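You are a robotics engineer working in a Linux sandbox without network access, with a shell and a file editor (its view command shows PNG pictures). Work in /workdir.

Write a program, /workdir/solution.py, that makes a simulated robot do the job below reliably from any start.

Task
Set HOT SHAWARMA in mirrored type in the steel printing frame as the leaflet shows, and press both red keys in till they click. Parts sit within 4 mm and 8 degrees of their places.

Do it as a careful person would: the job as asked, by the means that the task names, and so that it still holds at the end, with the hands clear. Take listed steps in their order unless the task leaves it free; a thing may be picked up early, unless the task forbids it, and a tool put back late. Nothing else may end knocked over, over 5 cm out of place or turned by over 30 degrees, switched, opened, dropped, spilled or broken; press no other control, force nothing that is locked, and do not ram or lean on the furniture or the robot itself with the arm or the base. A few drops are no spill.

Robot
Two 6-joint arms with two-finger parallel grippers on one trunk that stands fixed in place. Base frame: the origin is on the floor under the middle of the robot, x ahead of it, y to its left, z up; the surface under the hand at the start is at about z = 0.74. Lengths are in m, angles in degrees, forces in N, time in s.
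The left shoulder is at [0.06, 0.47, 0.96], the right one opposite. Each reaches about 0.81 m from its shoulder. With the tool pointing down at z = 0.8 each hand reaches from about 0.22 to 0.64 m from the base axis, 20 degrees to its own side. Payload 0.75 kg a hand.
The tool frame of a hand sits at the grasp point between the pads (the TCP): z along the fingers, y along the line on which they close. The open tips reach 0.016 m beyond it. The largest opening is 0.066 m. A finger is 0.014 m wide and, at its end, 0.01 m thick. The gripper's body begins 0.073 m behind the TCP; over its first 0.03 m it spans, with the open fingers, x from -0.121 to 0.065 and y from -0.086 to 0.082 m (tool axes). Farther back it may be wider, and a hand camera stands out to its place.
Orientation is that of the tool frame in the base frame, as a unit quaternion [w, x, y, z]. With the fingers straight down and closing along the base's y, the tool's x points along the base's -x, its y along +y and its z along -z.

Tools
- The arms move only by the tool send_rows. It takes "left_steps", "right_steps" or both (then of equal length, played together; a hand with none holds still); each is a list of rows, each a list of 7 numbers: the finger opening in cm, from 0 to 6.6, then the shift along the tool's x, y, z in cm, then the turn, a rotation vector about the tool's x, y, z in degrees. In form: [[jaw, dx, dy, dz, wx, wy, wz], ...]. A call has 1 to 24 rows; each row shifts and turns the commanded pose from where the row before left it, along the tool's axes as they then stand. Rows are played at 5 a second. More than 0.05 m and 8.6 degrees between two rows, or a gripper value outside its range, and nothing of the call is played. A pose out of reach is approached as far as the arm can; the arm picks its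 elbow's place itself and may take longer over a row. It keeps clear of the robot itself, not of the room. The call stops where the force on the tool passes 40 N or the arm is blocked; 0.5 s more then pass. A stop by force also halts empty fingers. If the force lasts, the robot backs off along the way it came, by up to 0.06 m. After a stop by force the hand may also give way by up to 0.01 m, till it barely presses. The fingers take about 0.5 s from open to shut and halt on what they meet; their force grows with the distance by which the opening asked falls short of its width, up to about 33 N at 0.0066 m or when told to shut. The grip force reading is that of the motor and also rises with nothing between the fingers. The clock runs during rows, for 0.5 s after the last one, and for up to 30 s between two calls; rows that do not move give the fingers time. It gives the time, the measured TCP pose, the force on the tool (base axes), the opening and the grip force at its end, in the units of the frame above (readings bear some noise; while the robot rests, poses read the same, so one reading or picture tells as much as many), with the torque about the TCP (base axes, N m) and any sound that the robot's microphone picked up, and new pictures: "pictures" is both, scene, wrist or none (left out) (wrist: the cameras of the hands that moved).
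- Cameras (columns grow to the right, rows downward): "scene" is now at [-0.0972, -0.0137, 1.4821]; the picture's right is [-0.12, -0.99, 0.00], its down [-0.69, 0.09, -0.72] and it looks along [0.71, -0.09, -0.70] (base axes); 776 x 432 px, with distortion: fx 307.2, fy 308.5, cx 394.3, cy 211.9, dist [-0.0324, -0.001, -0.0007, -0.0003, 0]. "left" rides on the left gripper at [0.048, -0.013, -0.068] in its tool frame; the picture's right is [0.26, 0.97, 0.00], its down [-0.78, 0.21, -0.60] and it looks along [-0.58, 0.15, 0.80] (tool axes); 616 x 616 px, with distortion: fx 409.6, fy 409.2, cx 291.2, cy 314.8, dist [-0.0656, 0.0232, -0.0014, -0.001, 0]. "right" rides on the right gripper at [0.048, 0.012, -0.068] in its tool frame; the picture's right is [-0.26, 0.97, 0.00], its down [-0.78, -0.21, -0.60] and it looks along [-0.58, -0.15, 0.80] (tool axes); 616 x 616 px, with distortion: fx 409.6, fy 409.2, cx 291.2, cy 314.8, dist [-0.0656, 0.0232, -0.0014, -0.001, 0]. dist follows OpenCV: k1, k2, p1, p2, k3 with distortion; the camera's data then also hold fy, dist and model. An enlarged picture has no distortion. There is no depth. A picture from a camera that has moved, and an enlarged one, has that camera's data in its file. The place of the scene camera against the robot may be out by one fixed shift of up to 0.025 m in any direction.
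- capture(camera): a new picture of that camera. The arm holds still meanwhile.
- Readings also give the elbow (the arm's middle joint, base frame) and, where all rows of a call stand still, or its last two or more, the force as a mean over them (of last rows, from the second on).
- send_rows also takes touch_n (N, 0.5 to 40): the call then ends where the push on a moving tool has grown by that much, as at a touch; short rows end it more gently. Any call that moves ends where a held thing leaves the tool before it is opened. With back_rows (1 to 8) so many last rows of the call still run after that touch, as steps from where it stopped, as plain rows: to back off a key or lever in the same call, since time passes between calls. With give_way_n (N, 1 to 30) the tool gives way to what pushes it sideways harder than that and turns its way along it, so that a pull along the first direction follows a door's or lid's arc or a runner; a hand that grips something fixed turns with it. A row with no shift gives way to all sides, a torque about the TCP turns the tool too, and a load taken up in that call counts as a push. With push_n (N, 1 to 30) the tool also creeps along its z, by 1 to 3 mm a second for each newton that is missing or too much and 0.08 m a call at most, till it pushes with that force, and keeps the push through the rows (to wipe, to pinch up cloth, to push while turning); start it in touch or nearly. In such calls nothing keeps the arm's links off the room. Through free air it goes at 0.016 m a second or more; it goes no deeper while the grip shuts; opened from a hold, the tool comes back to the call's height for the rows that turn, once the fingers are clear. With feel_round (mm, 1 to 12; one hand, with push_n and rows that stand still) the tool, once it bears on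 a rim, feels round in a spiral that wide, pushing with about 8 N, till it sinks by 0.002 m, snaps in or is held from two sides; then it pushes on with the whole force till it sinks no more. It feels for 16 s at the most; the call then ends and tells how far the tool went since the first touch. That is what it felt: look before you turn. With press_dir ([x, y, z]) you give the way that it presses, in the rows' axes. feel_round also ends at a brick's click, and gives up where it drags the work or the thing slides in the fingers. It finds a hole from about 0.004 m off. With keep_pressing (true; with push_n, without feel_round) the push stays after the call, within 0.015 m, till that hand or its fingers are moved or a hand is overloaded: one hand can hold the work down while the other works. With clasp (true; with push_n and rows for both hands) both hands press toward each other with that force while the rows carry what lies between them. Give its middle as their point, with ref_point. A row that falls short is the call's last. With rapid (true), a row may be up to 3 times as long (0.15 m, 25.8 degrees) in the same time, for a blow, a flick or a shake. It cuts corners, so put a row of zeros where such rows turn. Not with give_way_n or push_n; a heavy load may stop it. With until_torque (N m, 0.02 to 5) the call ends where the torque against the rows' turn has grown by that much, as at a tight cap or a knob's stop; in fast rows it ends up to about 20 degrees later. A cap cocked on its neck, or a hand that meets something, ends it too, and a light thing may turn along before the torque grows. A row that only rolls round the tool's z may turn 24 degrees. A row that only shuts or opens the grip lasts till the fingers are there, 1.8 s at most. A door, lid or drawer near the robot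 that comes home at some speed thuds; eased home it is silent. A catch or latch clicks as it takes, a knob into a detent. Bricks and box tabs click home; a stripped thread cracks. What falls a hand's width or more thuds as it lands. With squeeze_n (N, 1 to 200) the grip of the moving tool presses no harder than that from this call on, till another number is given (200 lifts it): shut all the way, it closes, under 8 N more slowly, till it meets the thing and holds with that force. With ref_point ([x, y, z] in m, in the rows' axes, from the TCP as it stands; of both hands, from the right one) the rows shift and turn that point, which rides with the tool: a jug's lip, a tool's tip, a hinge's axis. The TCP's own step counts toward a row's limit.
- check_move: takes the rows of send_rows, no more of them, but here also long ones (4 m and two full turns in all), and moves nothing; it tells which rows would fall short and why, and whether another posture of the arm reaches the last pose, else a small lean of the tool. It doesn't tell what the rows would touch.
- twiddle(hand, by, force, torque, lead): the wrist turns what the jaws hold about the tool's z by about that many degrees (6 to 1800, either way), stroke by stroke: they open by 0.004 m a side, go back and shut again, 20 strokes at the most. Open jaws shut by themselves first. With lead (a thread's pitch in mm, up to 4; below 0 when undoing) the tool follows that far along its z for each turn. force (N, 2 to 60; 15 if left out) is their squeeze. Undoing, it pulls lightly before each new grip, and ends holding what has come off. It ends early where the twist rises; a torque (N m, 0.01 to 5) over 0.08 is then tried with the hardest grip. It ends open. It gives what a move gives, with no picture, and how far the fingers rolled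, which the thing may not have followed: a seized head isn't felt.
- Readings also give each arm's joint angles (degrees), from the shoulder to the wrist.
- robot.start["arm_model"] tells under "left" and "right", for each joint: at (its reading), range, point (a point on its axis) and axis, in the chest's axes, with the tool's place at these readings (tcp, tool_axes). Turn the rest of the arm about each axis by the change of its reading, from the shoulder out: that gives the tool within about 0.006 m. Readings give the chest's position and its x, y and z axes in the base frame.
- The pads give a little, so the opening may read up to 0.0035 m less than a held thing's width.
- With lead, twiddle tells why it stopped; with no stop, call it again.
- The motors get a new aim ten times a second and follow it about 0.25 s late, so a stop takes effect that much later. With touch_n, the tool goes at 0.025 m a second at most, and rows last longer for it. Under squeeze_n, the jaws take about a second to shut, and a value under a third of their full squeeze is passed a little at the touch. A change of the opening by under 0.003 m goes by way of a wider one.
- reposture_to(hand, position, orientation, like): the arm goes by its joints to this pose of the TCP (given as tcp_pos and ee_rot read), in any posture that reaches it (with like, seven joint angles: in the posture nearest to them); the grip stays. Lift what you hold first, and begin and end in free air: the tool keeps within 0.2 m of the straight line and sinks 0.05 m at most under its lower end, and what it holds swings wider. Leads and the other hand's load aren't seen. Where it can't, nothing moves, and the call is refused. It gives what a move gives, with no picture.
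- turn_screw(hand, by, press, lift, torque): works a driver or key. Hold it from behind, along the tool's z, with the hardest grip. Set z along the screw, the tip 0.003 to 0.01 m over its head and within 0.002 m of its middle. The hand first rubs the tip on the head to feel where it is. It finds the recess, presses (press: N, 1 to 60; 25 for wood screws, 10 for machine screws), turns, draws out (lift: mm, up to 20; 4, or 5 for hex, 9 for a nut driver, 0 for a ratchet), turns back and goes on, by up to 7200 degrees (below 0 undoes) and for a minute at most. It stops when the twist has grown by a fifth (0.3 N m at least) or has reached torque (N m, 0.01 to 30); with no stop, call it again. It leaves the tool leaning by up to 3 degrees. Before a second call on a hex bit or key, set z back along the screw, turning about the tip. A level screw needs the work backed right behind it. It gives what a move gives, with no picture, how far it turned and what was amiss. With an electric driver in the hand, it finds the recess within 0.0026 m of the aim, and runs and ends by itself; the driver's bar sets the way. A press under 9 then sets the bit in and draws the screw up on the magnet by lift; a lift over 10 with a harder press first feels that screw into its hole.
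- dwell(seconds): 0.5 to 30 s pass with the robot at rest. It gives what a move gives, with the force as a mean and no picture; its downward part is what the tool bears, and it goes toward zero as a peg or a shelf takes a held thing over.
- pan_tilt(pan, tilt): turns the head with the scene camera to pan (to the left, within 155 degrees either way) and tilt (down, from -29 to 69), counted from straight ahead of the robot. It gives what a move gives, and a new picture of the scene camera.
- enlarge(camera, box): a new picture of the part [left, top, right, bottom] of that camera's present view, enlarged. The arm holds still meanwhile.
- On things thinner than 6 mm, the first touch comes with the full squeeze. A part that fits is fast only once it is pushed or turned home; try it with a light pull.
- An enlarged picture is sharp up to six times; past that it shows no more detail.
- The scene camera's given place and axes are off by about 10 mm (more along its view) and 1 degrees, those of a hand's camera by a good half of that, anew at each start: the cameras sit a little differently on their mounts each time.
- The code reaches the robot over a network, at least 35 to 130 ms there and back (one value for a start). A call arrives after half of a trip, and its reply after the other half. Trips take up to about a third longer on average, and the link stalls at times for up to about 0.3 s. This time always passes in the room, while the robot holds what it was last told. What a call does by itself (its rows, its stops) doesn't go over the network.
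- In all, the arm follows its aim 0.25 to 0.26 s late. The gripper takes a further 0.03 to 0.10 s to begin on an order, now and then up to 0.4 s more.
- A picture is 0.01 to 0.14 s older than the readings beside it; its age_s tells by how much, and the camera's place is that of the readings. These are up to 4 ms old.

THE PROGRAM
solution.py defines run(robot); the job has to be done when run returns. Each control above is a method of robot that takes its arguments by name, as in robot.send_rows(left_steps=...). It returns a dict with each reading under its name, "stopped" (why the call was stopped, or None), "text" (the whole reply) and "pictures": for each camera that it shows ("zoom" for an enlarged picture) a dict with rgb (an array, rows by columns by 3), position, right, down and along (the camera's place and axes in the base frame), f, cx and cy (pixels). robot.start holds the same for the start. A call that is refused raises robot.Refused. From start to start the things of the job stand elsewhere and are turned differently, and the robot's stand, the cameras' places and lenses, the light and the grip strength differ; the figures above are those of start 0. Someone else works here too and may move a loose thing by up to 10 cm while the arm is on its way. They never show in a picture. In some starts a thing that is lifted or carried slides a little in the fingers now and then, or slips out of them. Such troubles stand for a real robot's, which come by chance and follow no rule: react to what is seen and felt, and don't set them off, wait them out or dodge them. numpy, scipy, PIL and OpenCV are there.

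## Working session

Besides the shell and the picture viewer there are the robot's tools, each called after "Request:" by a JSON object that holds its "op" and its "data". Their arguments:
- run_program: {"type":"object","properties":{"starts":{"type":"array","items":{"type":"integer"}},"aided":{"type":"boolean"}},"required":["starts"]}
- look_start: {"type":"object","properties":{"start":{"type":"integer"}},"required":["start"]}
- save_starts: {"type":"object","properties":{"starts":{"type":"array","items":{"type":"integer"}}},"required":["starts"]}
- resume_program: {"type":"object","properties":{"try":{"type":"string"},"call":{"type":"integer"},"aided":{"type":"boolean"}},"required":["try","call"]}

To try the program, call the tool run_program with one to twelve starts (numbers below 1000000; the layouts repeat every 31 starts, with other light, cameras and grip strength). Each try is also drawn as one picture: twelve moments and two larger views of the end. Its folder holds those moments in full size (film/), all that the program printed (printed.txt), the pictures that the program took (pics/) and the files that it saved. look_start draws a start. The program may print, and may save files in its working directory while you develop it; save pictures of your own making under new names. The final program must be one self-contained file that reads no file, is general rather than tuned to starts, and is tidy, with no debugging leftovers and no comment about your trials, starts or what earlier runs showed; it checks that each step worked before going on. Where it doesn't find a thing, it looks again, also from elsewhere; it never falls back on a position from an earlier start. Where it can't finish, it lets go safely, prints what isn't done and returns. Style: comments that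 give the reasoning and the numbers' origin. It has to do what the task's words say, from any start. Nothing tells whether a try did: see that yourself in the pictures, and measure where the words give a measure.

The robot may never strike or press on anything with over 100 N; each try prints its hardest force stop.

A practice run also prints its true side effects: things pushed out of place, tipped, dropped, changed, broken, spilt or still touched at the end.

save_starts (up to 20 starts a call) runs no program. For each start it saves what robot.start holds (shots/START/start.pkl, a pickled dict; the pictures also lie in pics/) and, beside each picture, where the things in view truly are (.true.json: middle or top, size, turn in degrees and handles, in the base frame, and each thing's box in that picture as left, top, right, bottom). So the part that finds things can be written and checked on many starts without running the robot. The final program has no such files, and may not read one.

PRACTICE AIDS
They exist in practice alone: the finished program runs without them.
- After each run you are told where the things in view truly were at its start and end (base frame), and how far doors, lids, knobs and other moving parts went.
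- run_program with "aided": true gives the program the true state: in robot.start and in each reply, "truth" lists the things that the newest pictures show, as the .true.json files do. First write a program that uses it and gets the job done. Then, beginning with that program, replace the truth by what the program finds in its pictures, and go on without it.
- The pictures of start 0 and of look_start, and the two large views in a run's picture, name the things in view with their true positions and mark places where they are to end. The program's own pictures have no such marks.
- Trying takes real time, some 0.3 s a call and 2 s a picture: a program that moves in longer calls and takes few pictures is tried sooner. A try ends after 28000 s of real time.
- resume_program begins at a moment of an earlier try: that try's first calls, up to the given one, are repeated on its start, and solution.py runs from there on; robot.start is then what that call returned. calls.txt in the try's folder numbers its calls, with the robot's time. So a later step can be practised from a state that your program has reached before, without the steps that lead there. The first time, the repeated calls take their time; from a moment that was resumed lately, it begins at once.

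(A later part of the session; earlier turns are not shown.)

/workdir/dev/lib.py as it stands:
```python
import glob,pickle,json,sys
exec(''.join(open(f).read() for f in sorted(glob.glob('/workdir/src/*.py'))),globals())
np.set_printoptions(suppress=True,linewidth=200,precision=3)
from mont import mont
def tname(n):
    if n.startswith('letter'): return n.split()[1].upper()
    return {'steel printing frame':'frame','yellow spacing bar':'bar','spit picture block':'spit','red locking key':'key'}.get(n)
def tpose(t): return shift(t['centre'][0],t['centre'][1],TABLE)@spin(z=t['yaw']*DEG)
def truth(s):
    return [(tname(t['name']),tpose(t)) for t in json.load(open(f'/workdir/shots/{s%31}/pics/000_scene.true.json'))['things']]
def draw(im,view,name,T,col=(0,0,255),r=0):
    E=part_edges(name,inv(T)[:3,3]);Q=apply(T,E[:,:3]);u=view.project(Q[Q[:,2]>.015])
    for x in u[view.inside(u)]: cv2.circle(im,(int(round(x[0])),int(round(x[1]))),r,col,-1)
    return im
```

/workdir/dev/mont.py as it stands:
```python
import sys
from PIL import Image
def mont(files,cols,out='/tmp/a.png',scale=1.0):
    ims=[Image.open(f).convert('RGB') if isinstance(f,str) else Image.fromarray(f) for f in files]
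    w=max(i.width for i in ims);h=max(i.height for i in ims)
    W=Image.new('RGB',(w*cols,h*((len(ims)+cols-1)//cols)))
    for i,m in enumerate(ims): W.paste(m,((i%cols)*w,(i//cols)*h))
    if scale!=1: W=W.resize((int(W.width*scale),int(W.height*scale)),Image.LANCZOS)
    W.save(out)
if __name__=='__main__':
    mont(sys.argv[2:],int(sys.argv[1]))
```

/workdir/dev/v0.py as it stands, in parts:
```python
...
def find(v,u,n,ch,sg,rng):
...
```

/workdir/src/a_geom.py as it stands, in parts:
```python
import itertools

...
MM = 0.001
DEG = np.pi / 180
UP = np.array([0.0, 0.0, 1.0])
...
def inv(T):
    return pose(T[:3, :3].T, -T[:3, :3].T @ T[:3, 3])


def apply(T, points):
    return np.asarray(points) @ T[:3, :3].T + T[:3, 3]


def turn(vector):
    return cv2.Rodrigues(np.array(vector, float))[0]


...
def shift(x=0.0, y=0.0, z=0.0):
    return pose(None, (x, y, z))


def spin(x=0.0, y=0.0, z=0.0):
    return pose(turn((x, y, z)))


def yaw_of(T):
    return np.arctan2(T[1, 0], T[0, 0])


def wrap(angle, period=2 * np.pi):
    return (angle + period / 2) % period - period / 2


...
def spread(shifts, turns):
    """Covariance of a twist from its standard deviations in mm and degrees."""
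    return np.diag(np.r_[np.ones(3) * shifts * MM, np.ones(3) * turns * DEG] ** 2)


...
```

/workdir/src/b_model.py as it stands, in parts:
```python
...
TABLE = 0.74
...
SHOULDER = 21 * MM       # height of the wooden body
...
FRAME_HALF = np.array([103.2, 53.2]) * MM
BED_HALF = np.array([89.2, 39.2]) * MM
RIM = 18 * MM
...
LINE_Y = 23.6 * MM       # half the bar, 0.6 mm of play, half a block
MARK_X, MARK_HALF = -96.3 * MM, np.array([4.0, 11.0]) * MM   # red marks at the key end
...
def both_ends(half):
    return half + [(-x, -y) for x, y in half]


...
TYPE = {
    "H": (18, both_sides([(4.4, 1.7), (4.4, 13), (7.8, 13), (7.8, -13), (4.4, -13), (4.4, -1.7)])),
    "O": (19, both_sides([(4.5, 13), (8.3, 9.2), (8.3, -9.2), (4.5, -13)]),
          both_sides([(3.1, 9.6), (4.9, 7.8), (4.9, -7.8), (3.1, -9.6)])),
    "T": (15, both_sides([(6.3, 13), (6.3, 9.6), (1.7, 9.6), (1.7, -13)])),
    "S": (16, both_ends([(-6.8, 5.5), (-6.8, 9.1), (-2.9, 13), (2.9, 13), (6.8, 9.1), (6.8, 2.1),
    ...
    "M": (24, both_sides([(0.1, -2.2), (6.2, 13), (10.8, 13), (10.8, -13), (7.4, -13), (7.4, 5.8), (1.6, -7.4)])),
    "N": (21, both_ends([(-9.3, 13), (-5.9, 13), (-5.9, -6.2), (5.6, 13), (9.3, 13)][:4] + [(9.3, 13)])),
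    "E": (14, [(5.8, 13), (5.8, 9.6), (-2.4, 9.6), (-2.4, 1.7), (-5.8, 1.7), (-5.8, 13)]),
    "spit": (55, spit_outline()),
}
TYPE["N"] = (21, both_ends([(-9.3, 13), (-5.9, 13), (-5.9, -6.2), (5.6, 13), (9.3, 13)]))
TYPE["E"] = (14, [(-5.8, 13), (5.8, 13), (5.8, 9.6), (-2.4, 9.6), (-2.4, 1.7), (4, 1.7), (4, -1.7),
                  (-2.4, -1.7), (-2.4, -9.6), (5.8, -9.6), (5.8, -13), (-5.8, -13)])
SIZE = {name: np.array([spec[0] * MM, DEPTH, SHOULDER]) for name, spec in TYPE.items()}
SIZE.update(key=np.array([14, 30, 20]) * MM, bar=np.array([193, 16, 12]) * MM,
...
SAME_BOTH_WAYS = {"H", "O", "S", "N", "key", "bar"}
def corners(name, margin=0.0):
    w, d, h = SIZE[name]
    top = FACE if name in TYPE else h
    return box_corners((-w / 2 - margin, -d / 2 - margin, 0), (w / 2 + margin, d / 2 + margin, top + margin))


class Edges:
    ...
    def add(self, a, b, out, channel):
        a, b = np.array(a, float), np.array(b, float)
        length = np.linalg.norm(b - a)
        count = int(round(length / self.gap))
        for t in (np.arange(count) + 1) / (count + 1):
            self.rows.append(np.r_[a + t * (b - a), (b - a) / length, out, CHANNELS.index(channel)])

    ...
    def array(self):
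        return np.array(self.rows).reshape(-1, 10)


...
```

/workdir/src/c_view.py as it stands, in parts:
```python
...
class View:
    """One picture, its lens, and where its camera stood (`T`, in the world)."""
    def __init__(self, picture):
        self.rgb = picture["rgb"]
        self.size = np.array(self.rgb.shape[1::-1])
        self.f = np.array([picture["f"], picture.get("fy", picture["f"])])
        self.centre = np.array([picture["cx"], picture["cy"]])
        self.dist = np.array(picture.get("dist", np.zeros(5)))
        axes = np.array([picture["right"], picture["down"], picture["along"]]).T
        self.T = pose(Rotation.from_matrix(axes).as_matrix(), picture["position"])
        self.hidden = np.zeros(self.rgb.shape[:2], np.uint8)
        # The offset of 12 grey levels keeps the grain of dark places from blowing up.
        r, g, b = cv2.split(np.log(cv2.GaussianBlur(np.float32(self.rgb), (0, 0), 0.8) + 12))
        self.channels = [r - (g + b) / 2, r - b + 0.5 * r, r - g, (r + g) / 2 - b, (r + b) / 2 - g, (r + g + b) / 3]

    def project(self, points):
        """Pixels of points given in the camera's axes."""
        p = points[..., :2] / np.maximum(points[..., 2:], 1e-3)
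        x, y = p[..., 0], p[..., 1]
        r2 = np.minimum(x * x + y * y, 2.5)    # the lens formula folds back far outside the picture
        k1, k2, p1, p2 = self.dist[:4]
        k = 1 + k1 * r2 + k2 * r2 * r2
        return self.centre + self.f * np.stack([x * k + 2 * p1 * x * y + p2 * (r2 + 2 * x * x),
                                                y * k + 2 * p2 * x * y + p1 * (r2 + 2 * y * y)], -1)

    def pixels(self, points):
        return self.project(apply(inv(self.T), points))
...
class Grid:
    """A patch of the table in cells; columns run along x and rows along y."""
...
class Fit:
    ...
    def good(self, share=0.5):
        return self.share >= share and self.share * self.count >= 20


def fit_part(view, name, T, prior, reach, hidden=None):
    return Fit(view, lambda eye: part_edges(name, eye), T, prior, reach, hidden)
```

View /tmp/a.png

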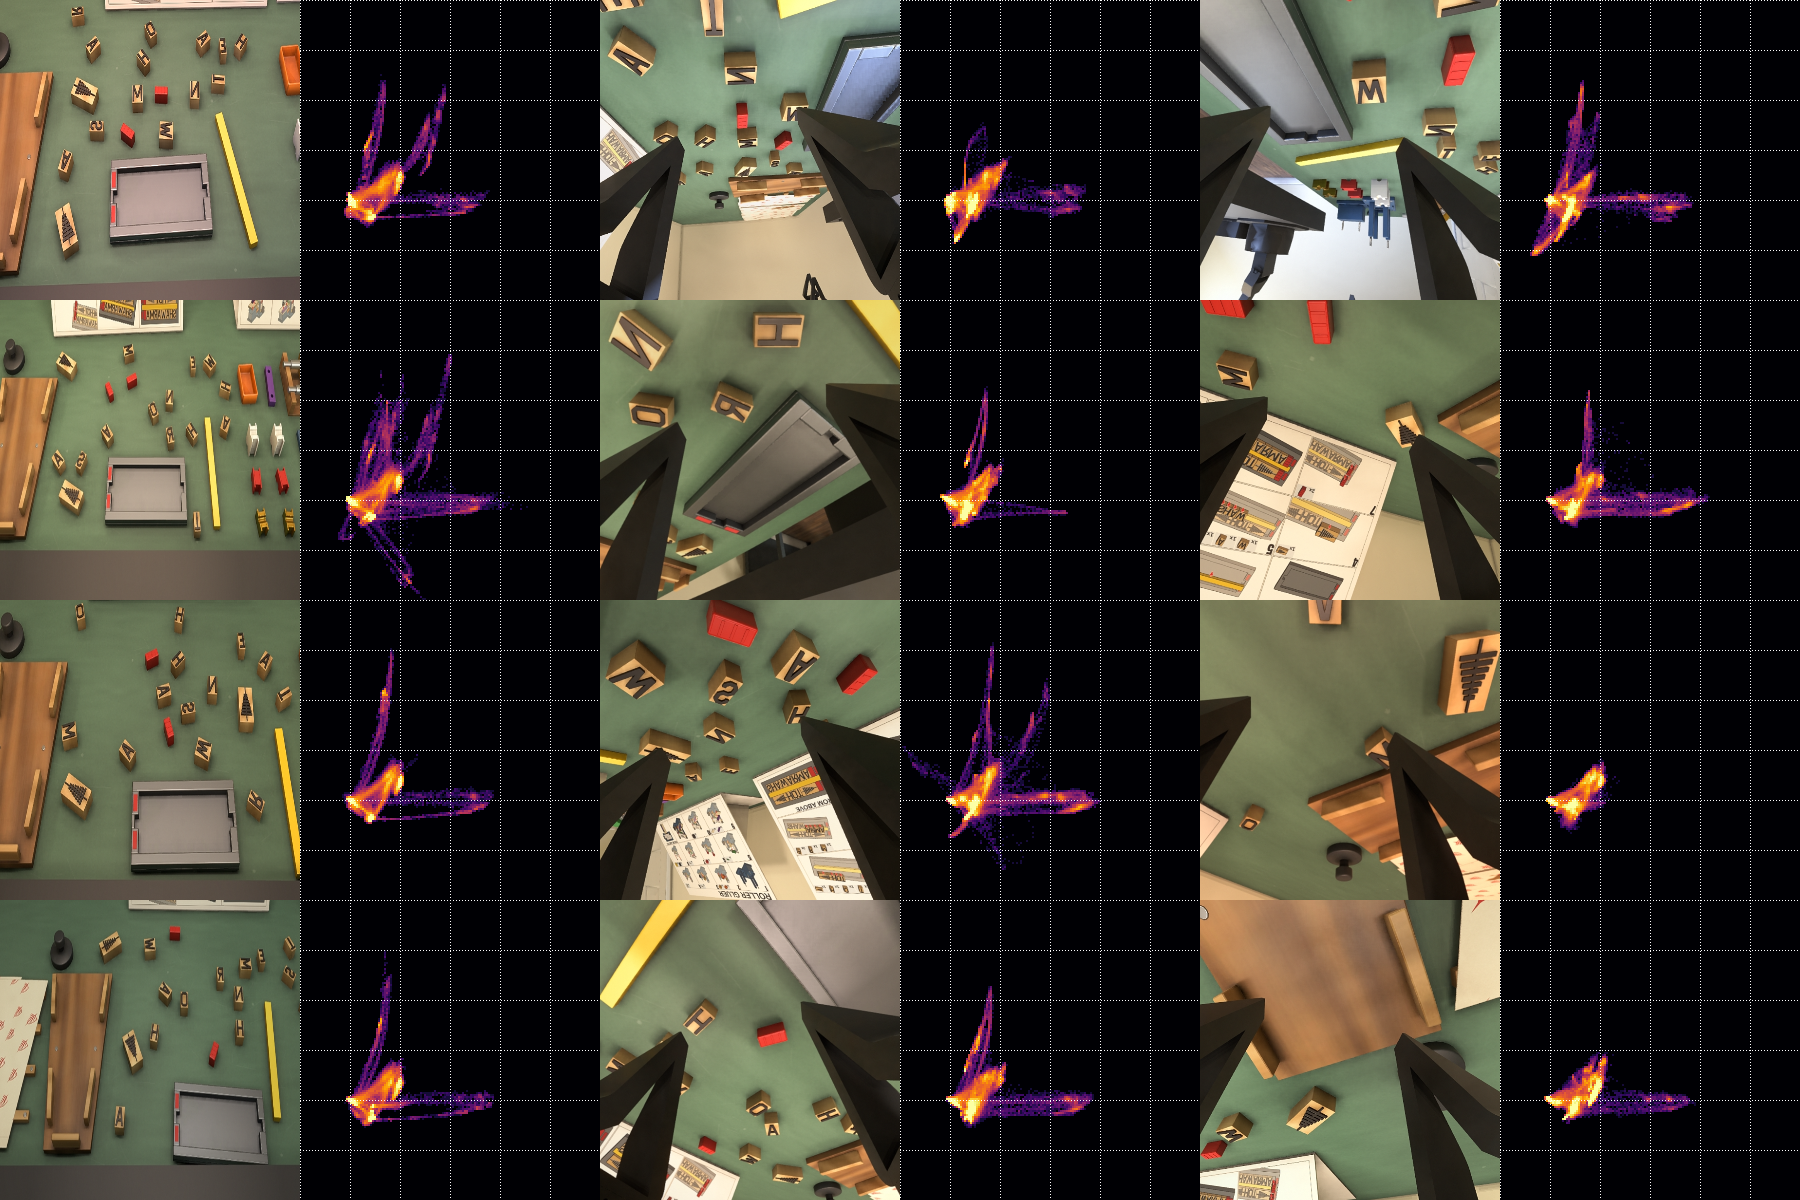

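```bash
cd /workdir/src; python3 - <<'EOF'
s=open('c_view.py').read()
s=s.replace('''        self.channels = [r - (g + b) / 2, r - b + 0.5 * r, r - g, (r + g) / 2 - b, (r + b) / 2 - g, (r + g + b) / 3]
''','''        self.channels = [r - (g + b) / 2, r - b + 0.5 * r, r - g, (r + g) / 2 - b, (r + b) / 2 - g, (r + g + b) / 3]
        # The table is the greenest large thing in view, and serves as the white balance.
        green = (g - r - np.abs(g - b - 0.2) / 2)[::4, ::4]
        low, high = np.percentile(green, (75, 95))
        r, g, b = (c - np.median(c[::4, ::4][(green >= low) & (green <= high)]) for c in (r, g, b))
        # Against it, (red/green, green/blue) is about (0.2, -0.15) for grey things,
        # (0.45, 0.2) for wood, (1.1, 0) for red and (0.3, 0.5 or more) for yellow.
        rg, gb = r - g, g - b
        self.table = (rg - 0.4 * gb < 0.14) & (rg < 0.16) & (np.abs(gb) < 0.2) & (rg > -0.2)
        self.red = (rg > 0.65) & (gb < 0.3) & (gb > -0.35)
        self.yellow = (gb > 0.3 + 0.9 * np.maximum(rg - 0.25, 0)) & (rg < 0.55) & (rg > 0.05)
        self.wood = np.clip(np.exp(r) - 1.15 * np.exp(b), 0, None) * (rg < 0.7) * ~self.yellow
''')
open('c_view.py','w').write(s)
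s=open('b_model.py').read()
i=s.index('    "N": (21');j=s.index('    "spit": (55')
s=s[:i]+'''    "N": (21, both_ends([(-9.3, 13), (-5.9, 13), (-5.9, -6.2), (5.6, 13), (9.3, 13)])),
    "E": (14, [(-5.8, 13), (5.8, 13), (5.8, 9.6), (-2.4, 9.6), (-2.4, 1.7), (4, 1.7), (4, -1.7),
               (-2.4, -1.7), (-2.4, -9.6), (5.8, -9.6), (5.8, -13), (-5.8, -13)]),
'''+s[j:]
i=s.index('TYPE["N"] =');j=s.index('SIZE = {')
s=s[:i]+s[j:]
open('b_model.py','w').write(s)
EOF
cat > d_search.py <<'EOF'

# ----------------------------------------------------------------------------
# Searching a picture for parts
# ----------------------------------------------------------------------------

class Thing:
    """A part as last seen: its name, its pose in the world and how well it matched."""

    def __init__(self, name, T, score=1.0):
        self.name, self.T, self.score = name, T, score

    @property
    def at(self):
        return self.T[:3, 3]


def on_table(x, y, yaw):
    return shift(x, y, TABLE) @ spin(z=yaw)


def stencil(layers, yaw, cell, radius):
    """Outlines (in m) with their values, turned by yaw, as a small square image."""
    n, fine = int(np.ceil(radius / cell)), 4
    image = np.zeros(((2 * n + 1) * fine,) * 2, np.float32)
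    for outline, value in layers:
        cells = (np.array(outline) @ turn(yaw * UP)[:2, :2].T / cell + n + 0.5) * fine - 0.5
        cv2.fillPoly(image, [np.int32(np.round(cells * 16))], value, shift=4)
    return cv2.resize(image, (2 * n + 1,) * 2, interpolation=cv2.INTER_AREA)


def rectangle(half, centre=(0, 0)):
    return np.array([(1, 1), (1, -1), (-1, -1), (-1, 1)]) * half + centre


@functools.cache
def face_stencils(name, cell):
    """The bare wood of a block's face, for every 7.5 degrees, ready for correlation."""
    half = SIZE[name][:2] / 2
    layers = [(rectangle(half), 1.0)] + [(np.array(o) * MM, float(k > 0)) for k, o in enumerate(TYPE[name][1:])]
    stencils = []
    for yaw in np.arange(0, 180 if name in SAME_BOTH_WAYS else 360, 7.5) * DEG:
        radius = np.hypot(*half) + 3 * MM
        mask = stencil([(rectangle(half + 2 * MM), 1.0)], yaw, cell, radius)
        face = cv2.GaussianBlur(stencil(layers, yaw, cell, radius), (0, 0), 0.6)
        face = mask * (face - (face * mask).sum() / mask.sum())
        stencils.append((yaw, face / np.linalg.norm(face), mask))
    return stencils


def correlate(image, kernel):
    return cv2.filter2D(image, -1, kernel, borderType=cv2.BORDER_CONSTANT)


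def settle_on_table(view, name, T, slack):
    """Lays a part's edges over a rough find. `slack` allows for the camera's own tilt and height."""
    seen = inv(view.T) @ T
    reach = np.clip(2.5 * MM * view.f[0] / seen[2, 3], 3, 14)
    fit = fit_part(view, name, seen, spread([3, 3, 0], [0, 0, 6]) + slack, reach)
    return Thing(name, view.T @ fit.T, fit.share if fit.good(0) else 0.0)


def find_type(view, low, high, slack):
    """All letter and picture blocks that stand face up between two corners of the table."""
    grid = Grid(low, high, 1.25 * MM)
    blur = 0.4 * grid.cell * view.f[0] / max(view.T[2, 3] - TABLE, 0.05)
    wood = view.plan(cv2.GaussianBlur(view.wood * (view.hidden == 0), (0, 0), blur), grid, TABLE + SHOULDER + MM)
    scores, yaws = {}, {}
    for name in TYPE:
        maps = []
        for _, face, mask in face_stencils(name, grid.cell):
            area = mask.sum()
            variance = correlate(wood * wood, mask) - correlate(wood, mask) ** 2 / area
            maps.append(correlate(wood, face) / np.sqrt(np.maximum(variance, 0) + 0.003 * area))
        scores[name], yaws[name] = np.max(maps, 0), np.argmax(maps, 0) * 7.5 * DEG
    best = np.max(list(scores.values()), 0)
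    peaks = np.argwhere((best > 0.5) & (best == cv2.dilate(best, np.ones((9, 9)))))
    found = []
    for row, col in peaks:
        near = np.s_[max(row - 2, 0):row + 3, max(col - 2, 0):col + 3]
        for name in TYPE:
            score = scores[name][near]
            if score.max() > best[row, col] - 0.12:
                i, j = np.add(np.unravel_index(score.argmax(), score.shape), (near[0].start, near[1].start))
                thing = settle_on_table(view, name, on_table(grid.xs[j], grid.ys[i], yaws[name][i, j]), slack)
                if thing.score > 0.5:
                    thing.score = (thing.score + score.max()) / 2
                    found.append(thing)
    return without_doubles(found)


def without_doubles(things):
    """Two things cannot stand in one place: the better match stays."""
    kept = []
    for thing in sorted(things, key=lambda t: -t.score):
        if not any(overlap(thing, other) for other in kept):
            kept.append(thing)
    return kept


def overlap(a, b):
    def within(one, other):
        centre = apply(inv(other.T) @ one.T, SIZE[one.name][2] / 2 * UP) - SIZE[other.name][2] / 2 * UP
        return np.all(np.abs(centre) < SIZE[other.name] / 2 + 3 * MM)
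    return "frame" not in (a.name, b.name) and (within(a, b) or within(b, a))


def blobs(view, mask, low, high, z):
    """Each patch of the mask between two corners of the table, as seen from above at height z."""
    grid = Grid(low, high, 1 * MM)
    plan = np.uint8(view.plan(mask & (view.hidden == 0), grid, z) > 0.5)
    plan = cv2.morphologyEx(plan, cv2.MORPH_OPEN, np.ones((3, 3)))
    for contour in cv2.findContours(plan, cv2.RETR_EXTERNAL, cv2.CHAIN_APPROX_NONE)[0]:
        yield np.float32(contour[:, 0] * grid.cell + grid.low)


def match_outline(view, name, outline, z, stances):
    """The pose in which a box best casts this outline on the plane at height z, and their overlap."""
    def middle(polygon):
        m = cv2.moments(np.float32(polygon / MM))
        return np.array([m["m10"], m["m01"]]) / max(m["m00"], 1e-6) * MM

    eye, hull = view.T[:3, 3], cv2.convexHull(outline)[:, 0]
    area, centre = cv2.contourArea(outline / MM), middle(hull)
    best = (0.0, None)
    for stance, yaw in itertools.product(stances, np.arange(0, 180, 2 if name == "bar" else 6) * DEG):
        T = on_table(*centre, yaw) @ stance
        rays = apply(T, corners(name)) - eye
        cast = cv2.convexHull(np.float32((eye + rays * (z - eye[2]) / rays[:, 2:])[:, :2]))[:, 0]
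        move = centre - middle(cast)
        common = cv2.intersectConvexConvex(np.float32((cast + move) / MM), np.float32(hull / MM))[0]
        hull_area = cv2.contourArea(hull / MM)
        score = common / (cv2.contourArea(cast / MM) + hull_area - common) * area / hull_area
        if score > best[0]:
            best = (score, shift(*move) @ T)
    return best


def find_plain(view, name, low, high, slack):
    """Keys or the bar, by their colour and outline."""
    z = TABLE + SIZE[name][2] / 2
    top = SIZE[name][0] * SIZE[name][1] / MM ** 2
    found = []
    for outline in blobs(view, view.red if name == "key" else view.yellow, low, high, z):
        if 0.6 * top < cv2.contourArea(outline / MM) < 5 * top:
            score, T = match_outline(view, name, outline, z, [np.eye(4)])
            if score > 0.65:
                thing = settle_on_table(view, name, T, slack)
                if thing.score > 0.5:
                    thing.score = (thing.score + score) / 2
                    found.append(thing)
    return found


def find_frame(view, low, high):
    """A rough pose of the frame: a rectangle that is not table, ringed by table, red at one end."""
    grid = Grid(low, high, 3 * MM)
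    visible = view.hidden == 0
    solid = view.plan(cv2.blur(np.float32((0.5 - view.table) * visible), (3, 3)), grid, TABLE + 0.7 * RIM)
    red = view.plan(cv2.blur(np.float32(view.red & visible), (3, 3)), grid, TABLE + RIM)
    body = [(rectangle(FRAME_HALF + 14 * MM), -1.0), (rectangle(FRAME_HALF), 1.0), (rectangle(BED_HALF), 0.2)]
    marks = [(rectangle(MARK_HALF + 2 * MM, (MARK_X, y)), 1.0) for y in (-LINE_Y, LINE_Y)]
    best = (0.0, None)
    for yaw in np.arange(0, 360, 4) * DEG:
        kernels = [stencil(layers, yaw, grid.cell, 0.14) for layers in (body, marks)]
        shape, marked = (correlate(image, k / np.abs(k).sum()) for image, k in zip((solid, red), kernels))
        score = 2 * shape + np.minimum(marked, 0.4)
        row, col = np.unravel_index(score.argmax(), score.shape)
        if score[row, col] > best[0]:
            best = (score[row, col], on_table(grid.xs[col], grid.ys[row], yaw))
    return Thing("frame", best[1], best[0]) if best[0] > 0.6 else None

EOF
sed -i 's/^import itertools/import functools\nimport itertools/' a_geom.py
cd ../dev; cat > t8.py <<'EOF'
from lib import *
import time
ims=[]
for s in (1,9,11,13):
    L=[e for e in pickle.load(open(f'../runs/007_start{s}/log.pkl','rb')) if 'tag' in e]
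    for e in [e for e in L if e['tag']=='s3']:
        v=View(e['pic']);lo,hi=(.18,-.45),(.72,.38);sl=spread([0,0,3],[.5,.5,0])
        t=time.time();F=find_type(v,lo,hi,sl);t1=time.time()-t
        F+=find_plain(v,'key',lo,hi,sl)+find_plain(v,'bar',lo,hi,sl);t2=time.time()-t
        fr=find_frame(v,lo,hi);print(t1,t2,time.time()-t,fr.score)
        F.append(settle_on_table(v,'frame',fr.T,sl))
        im=v.rgb.copy();tr=truth(s)
        for f in F:
            draw(im,v,f.name,inv(v.T)@f.T)
            n,T=min(tr,key=lambda t:np.linalg.norm(t[1][:3,3]-f.at))
            print(f.name,n,round(f.score,2),((f.at-T[:3,3])*1000).round(0),round(wrap(yaw_of(f.T)-yaw_of(T))/DEG),end=' | ')
        print()
        ims.append(im)
mont(ims,2)
EOF
python3 t8.py
```

```text
30.534164667129517 30.749026775360107 31.965601205825806 1.3462464
M M 0.69 [10. 18.  0.] 0 | T T 0.66 [15. 17.  0.] 1 | H H 0.66 [16. 19.  0.] 1 | A A 0.64 [ 7. 17.  0.] 3 | S S 0.63 [ 8. 18.  0.] 2 | N T 0.63 [-4. 74.  1.] 93 | E A 0.62 [  0. -28.  -0.] -120 | O O 0.62 [11. 20. -0.] 179 | A A 0.58 [14. 19.  0.] 3 | spit spit 0.58 [ 7. 19.  1.] 1 | H H 0.58 [11. 20. -0.] 176 | key M 0.76 [ 19. -37.  -0.] 88 | bar bar 0.94 [16. 14.  1.] 1 | frame frame 0.53 [13. 15.  3.] 2 | 
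29.866588592529297 30.16353964805603 31.22696328163147 1.3137215
T T 0.75 [ 8. 16.  0.] -1 | A A 0.65 [10. 16.  0.] -1 | A A 0.61 [10. 20.  1.] 0 | H H 0.6 [10. 15. -0.] -1 | O O 0.6 [12. 17. -0.] 180 | H H 0.6 [12. 15. -0.] 176 | R R 0.6 [10. 17.  0.] 1 | A A 0.59 [11. 18.  0.] -3 | N O 0.55 [ 38. -31.   1.] 147 | S S 0.52 [10. 19. -1.] 179 | key key 0.71 [-10.  84.  -0.] -88 | key key 0.72 [14. 18. -0.] 169 | bar bar 0.82 [10. 15.  2.] 1 | frame frame 0.41 [10. 17.  0.] -1 | 
31.746163845062256 32.04247331619263 33.35152292251587 1.3156896
spit spit 0.68 [ 17. -16.   0.] -1 | H H 0.67 [ 23. -21.   0.] -1 | T T 0.66 [ 21. -24.   0.] 0 | O O 0.66 [ 22. -16.   0.] -178 | A A 0.64 [ 19. -17.  -0.] -1 | H H 0.63 [ 22. -20.  -0.] 180 | N spit 0.62 [53. 49.  0.] -92 | R R 0.61 [ 18. -22.  -0.] 0 | E A 0.61 [58. 27. -1.] -134 | A A 0.61 [ 21. -25.   0.] 0 | A A 0.59 [ 21. -20.   0.] 1 | S S 0.55 [ 20. -20.  -0.] -1 | key H 0.7 [33. 42. -1.] 154 | key S 0.78 [-7. 24. -1.] 96 | bar bar 0.88 [ 24. -24.  -0.] 0 | frame frame 0.64 [ 18. -20.  -0.] 0 | 
33.22052812576294 33.439924001693726 34.38971567153931 1.1144246
H H 0.73 [ 11. -12.   0.] 1 | A A 0.71 [  7. -11.   0.] 1 | N M 0.67 [-49.  13.   1.] -92 | H H 0.66 [ 11. -16.   0.] 179 | T T 0.62 [ 14. -19.   1.] -1 | O O 0.61 [ 12. -14.   0.] 178 | A A 0.6 [ 13. -12.  -0.] -1 | W W 0.56 [ 16. -10.  -1.] 3 | E T 0.55 [-13.  69.   0.] -22 | S S 0.54 [ 13. -18.  -0.] 0 | key key 0.8 [ 19. -13.   0.] 178 | key H 0.73 [-25.  53.  -0.] 159 | bar bar 0.88 [ 10. -18.  -0.] -180 | frame frame 0.25 [  8. -14.   2.] 1 | 
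```

View /tmp/a.png

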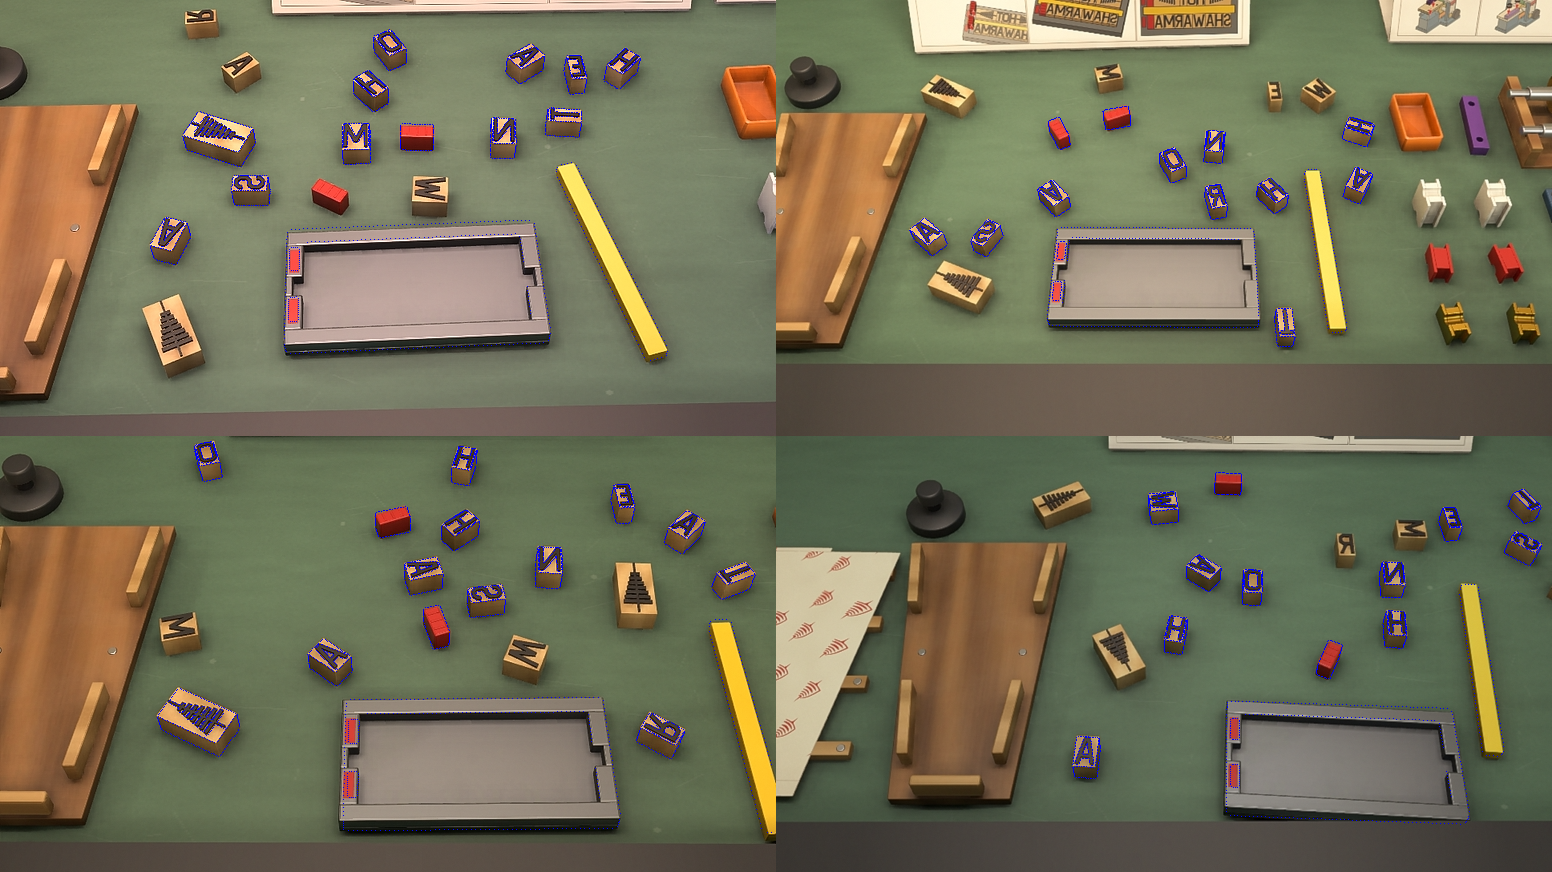

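```bash
cd /workdir/dev; cat > t9.py <<'EOF'
import lib
from lib import *
L={e['tag']:e for e in pickle.load(open('../runs/006_start0/log.pkl','rb')) if 'tag' in e}
L1=[e for e in pickle.load(open('../runs/007_start1/log.pkl','rb')) if 'tag' in e]
views=[View(e['pic']) for e in L1 if e['tag']=='S']+[View(L[k]['pic']) for k in ('T','Rside','keyside2','N','W','spit','A','O','H','M','R','E')]
sl=spread([0,0,10],[5,5,0])
Fs=[]
for v in views:
    ax=v.project(np.array([[0,0,1.]]));d=v.T[:3,:3]@np.r_[(v.size/2-v.centre)/v.f,1];c=v.T[:3,3]+d*(0.76-v.T[2,3])/d[2]
    F=find_type(v,c[:2]-.06,c[:2]+.06,sl)+find_plain(v,'key',c[:2]-.06,c[:2]+.06,sl)
    print([(f.name,round(f.score,2)) for f in F]);Fs.append(F)
pickle.dump([[(f.name,f.T) for f in F] for F in Fs],open('fs.pkl','wb'))
ims=[]
for sh in (19,20,20.5,21,21.5):
  lib.SHOULDER=sh*MM
  for n in TYPE: SIZE[n][2]=sh*MM
  out=[]
  for v,F in zip(views,Fs):
    im=v.rgb.copy()
    for f in F:
        ft=fit_part(v,f.name,inv(v.T)@f.T,spread(10,5),10);out.append(round(ft.share,2))
        draw(im,v,f.name,ft.T,r=1)
    if sh==21 and F: ims.append(im)
  print(sh,np.array(out))
mont(ims[:6],3,scale=.9)
EOF
python3 t9.py
```

```text
[('S', np.float64(0.84))]
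[('T', np.float64(0.9))]
[('R', np.float64(0.61))]
[]
[('N', np.float64(0.62))]
[('W', np.float64(0.85))]
[('spit', np.float64(0.75))]
[('A', np.float64(0.87))]
[('O', np.float64(0.88))]
[('H', np.float64(0.88))]
[('M', np.float64(0.93))]
[('R', np.float64(0.87))]
[('E', np.float64(0.83))]
19 [0.6  0.82 0.37 0.5  0.72 0.81 0.83 0.87 0.84 0.72 0.87 0.74]
20 [0.91 0.95 0.51 0.52 0.87 0.86 0.9  0.95 0.93 0.84 0.89 0.94]
20.5 [0.96 0.95 0.52 0.53 0.97 0.94 1.   0.99 0.97 0.95 0.93 0.98]
21 [0.96 0.96 0.66 0.54 1.   0.98 1.   0.99 0.97 0.97 0.96 0.92]
21.5 [0.97 1.   0.66 0.55 1.   1.   0.99 0.99 0.97 0.98 0.97 0.91]
```

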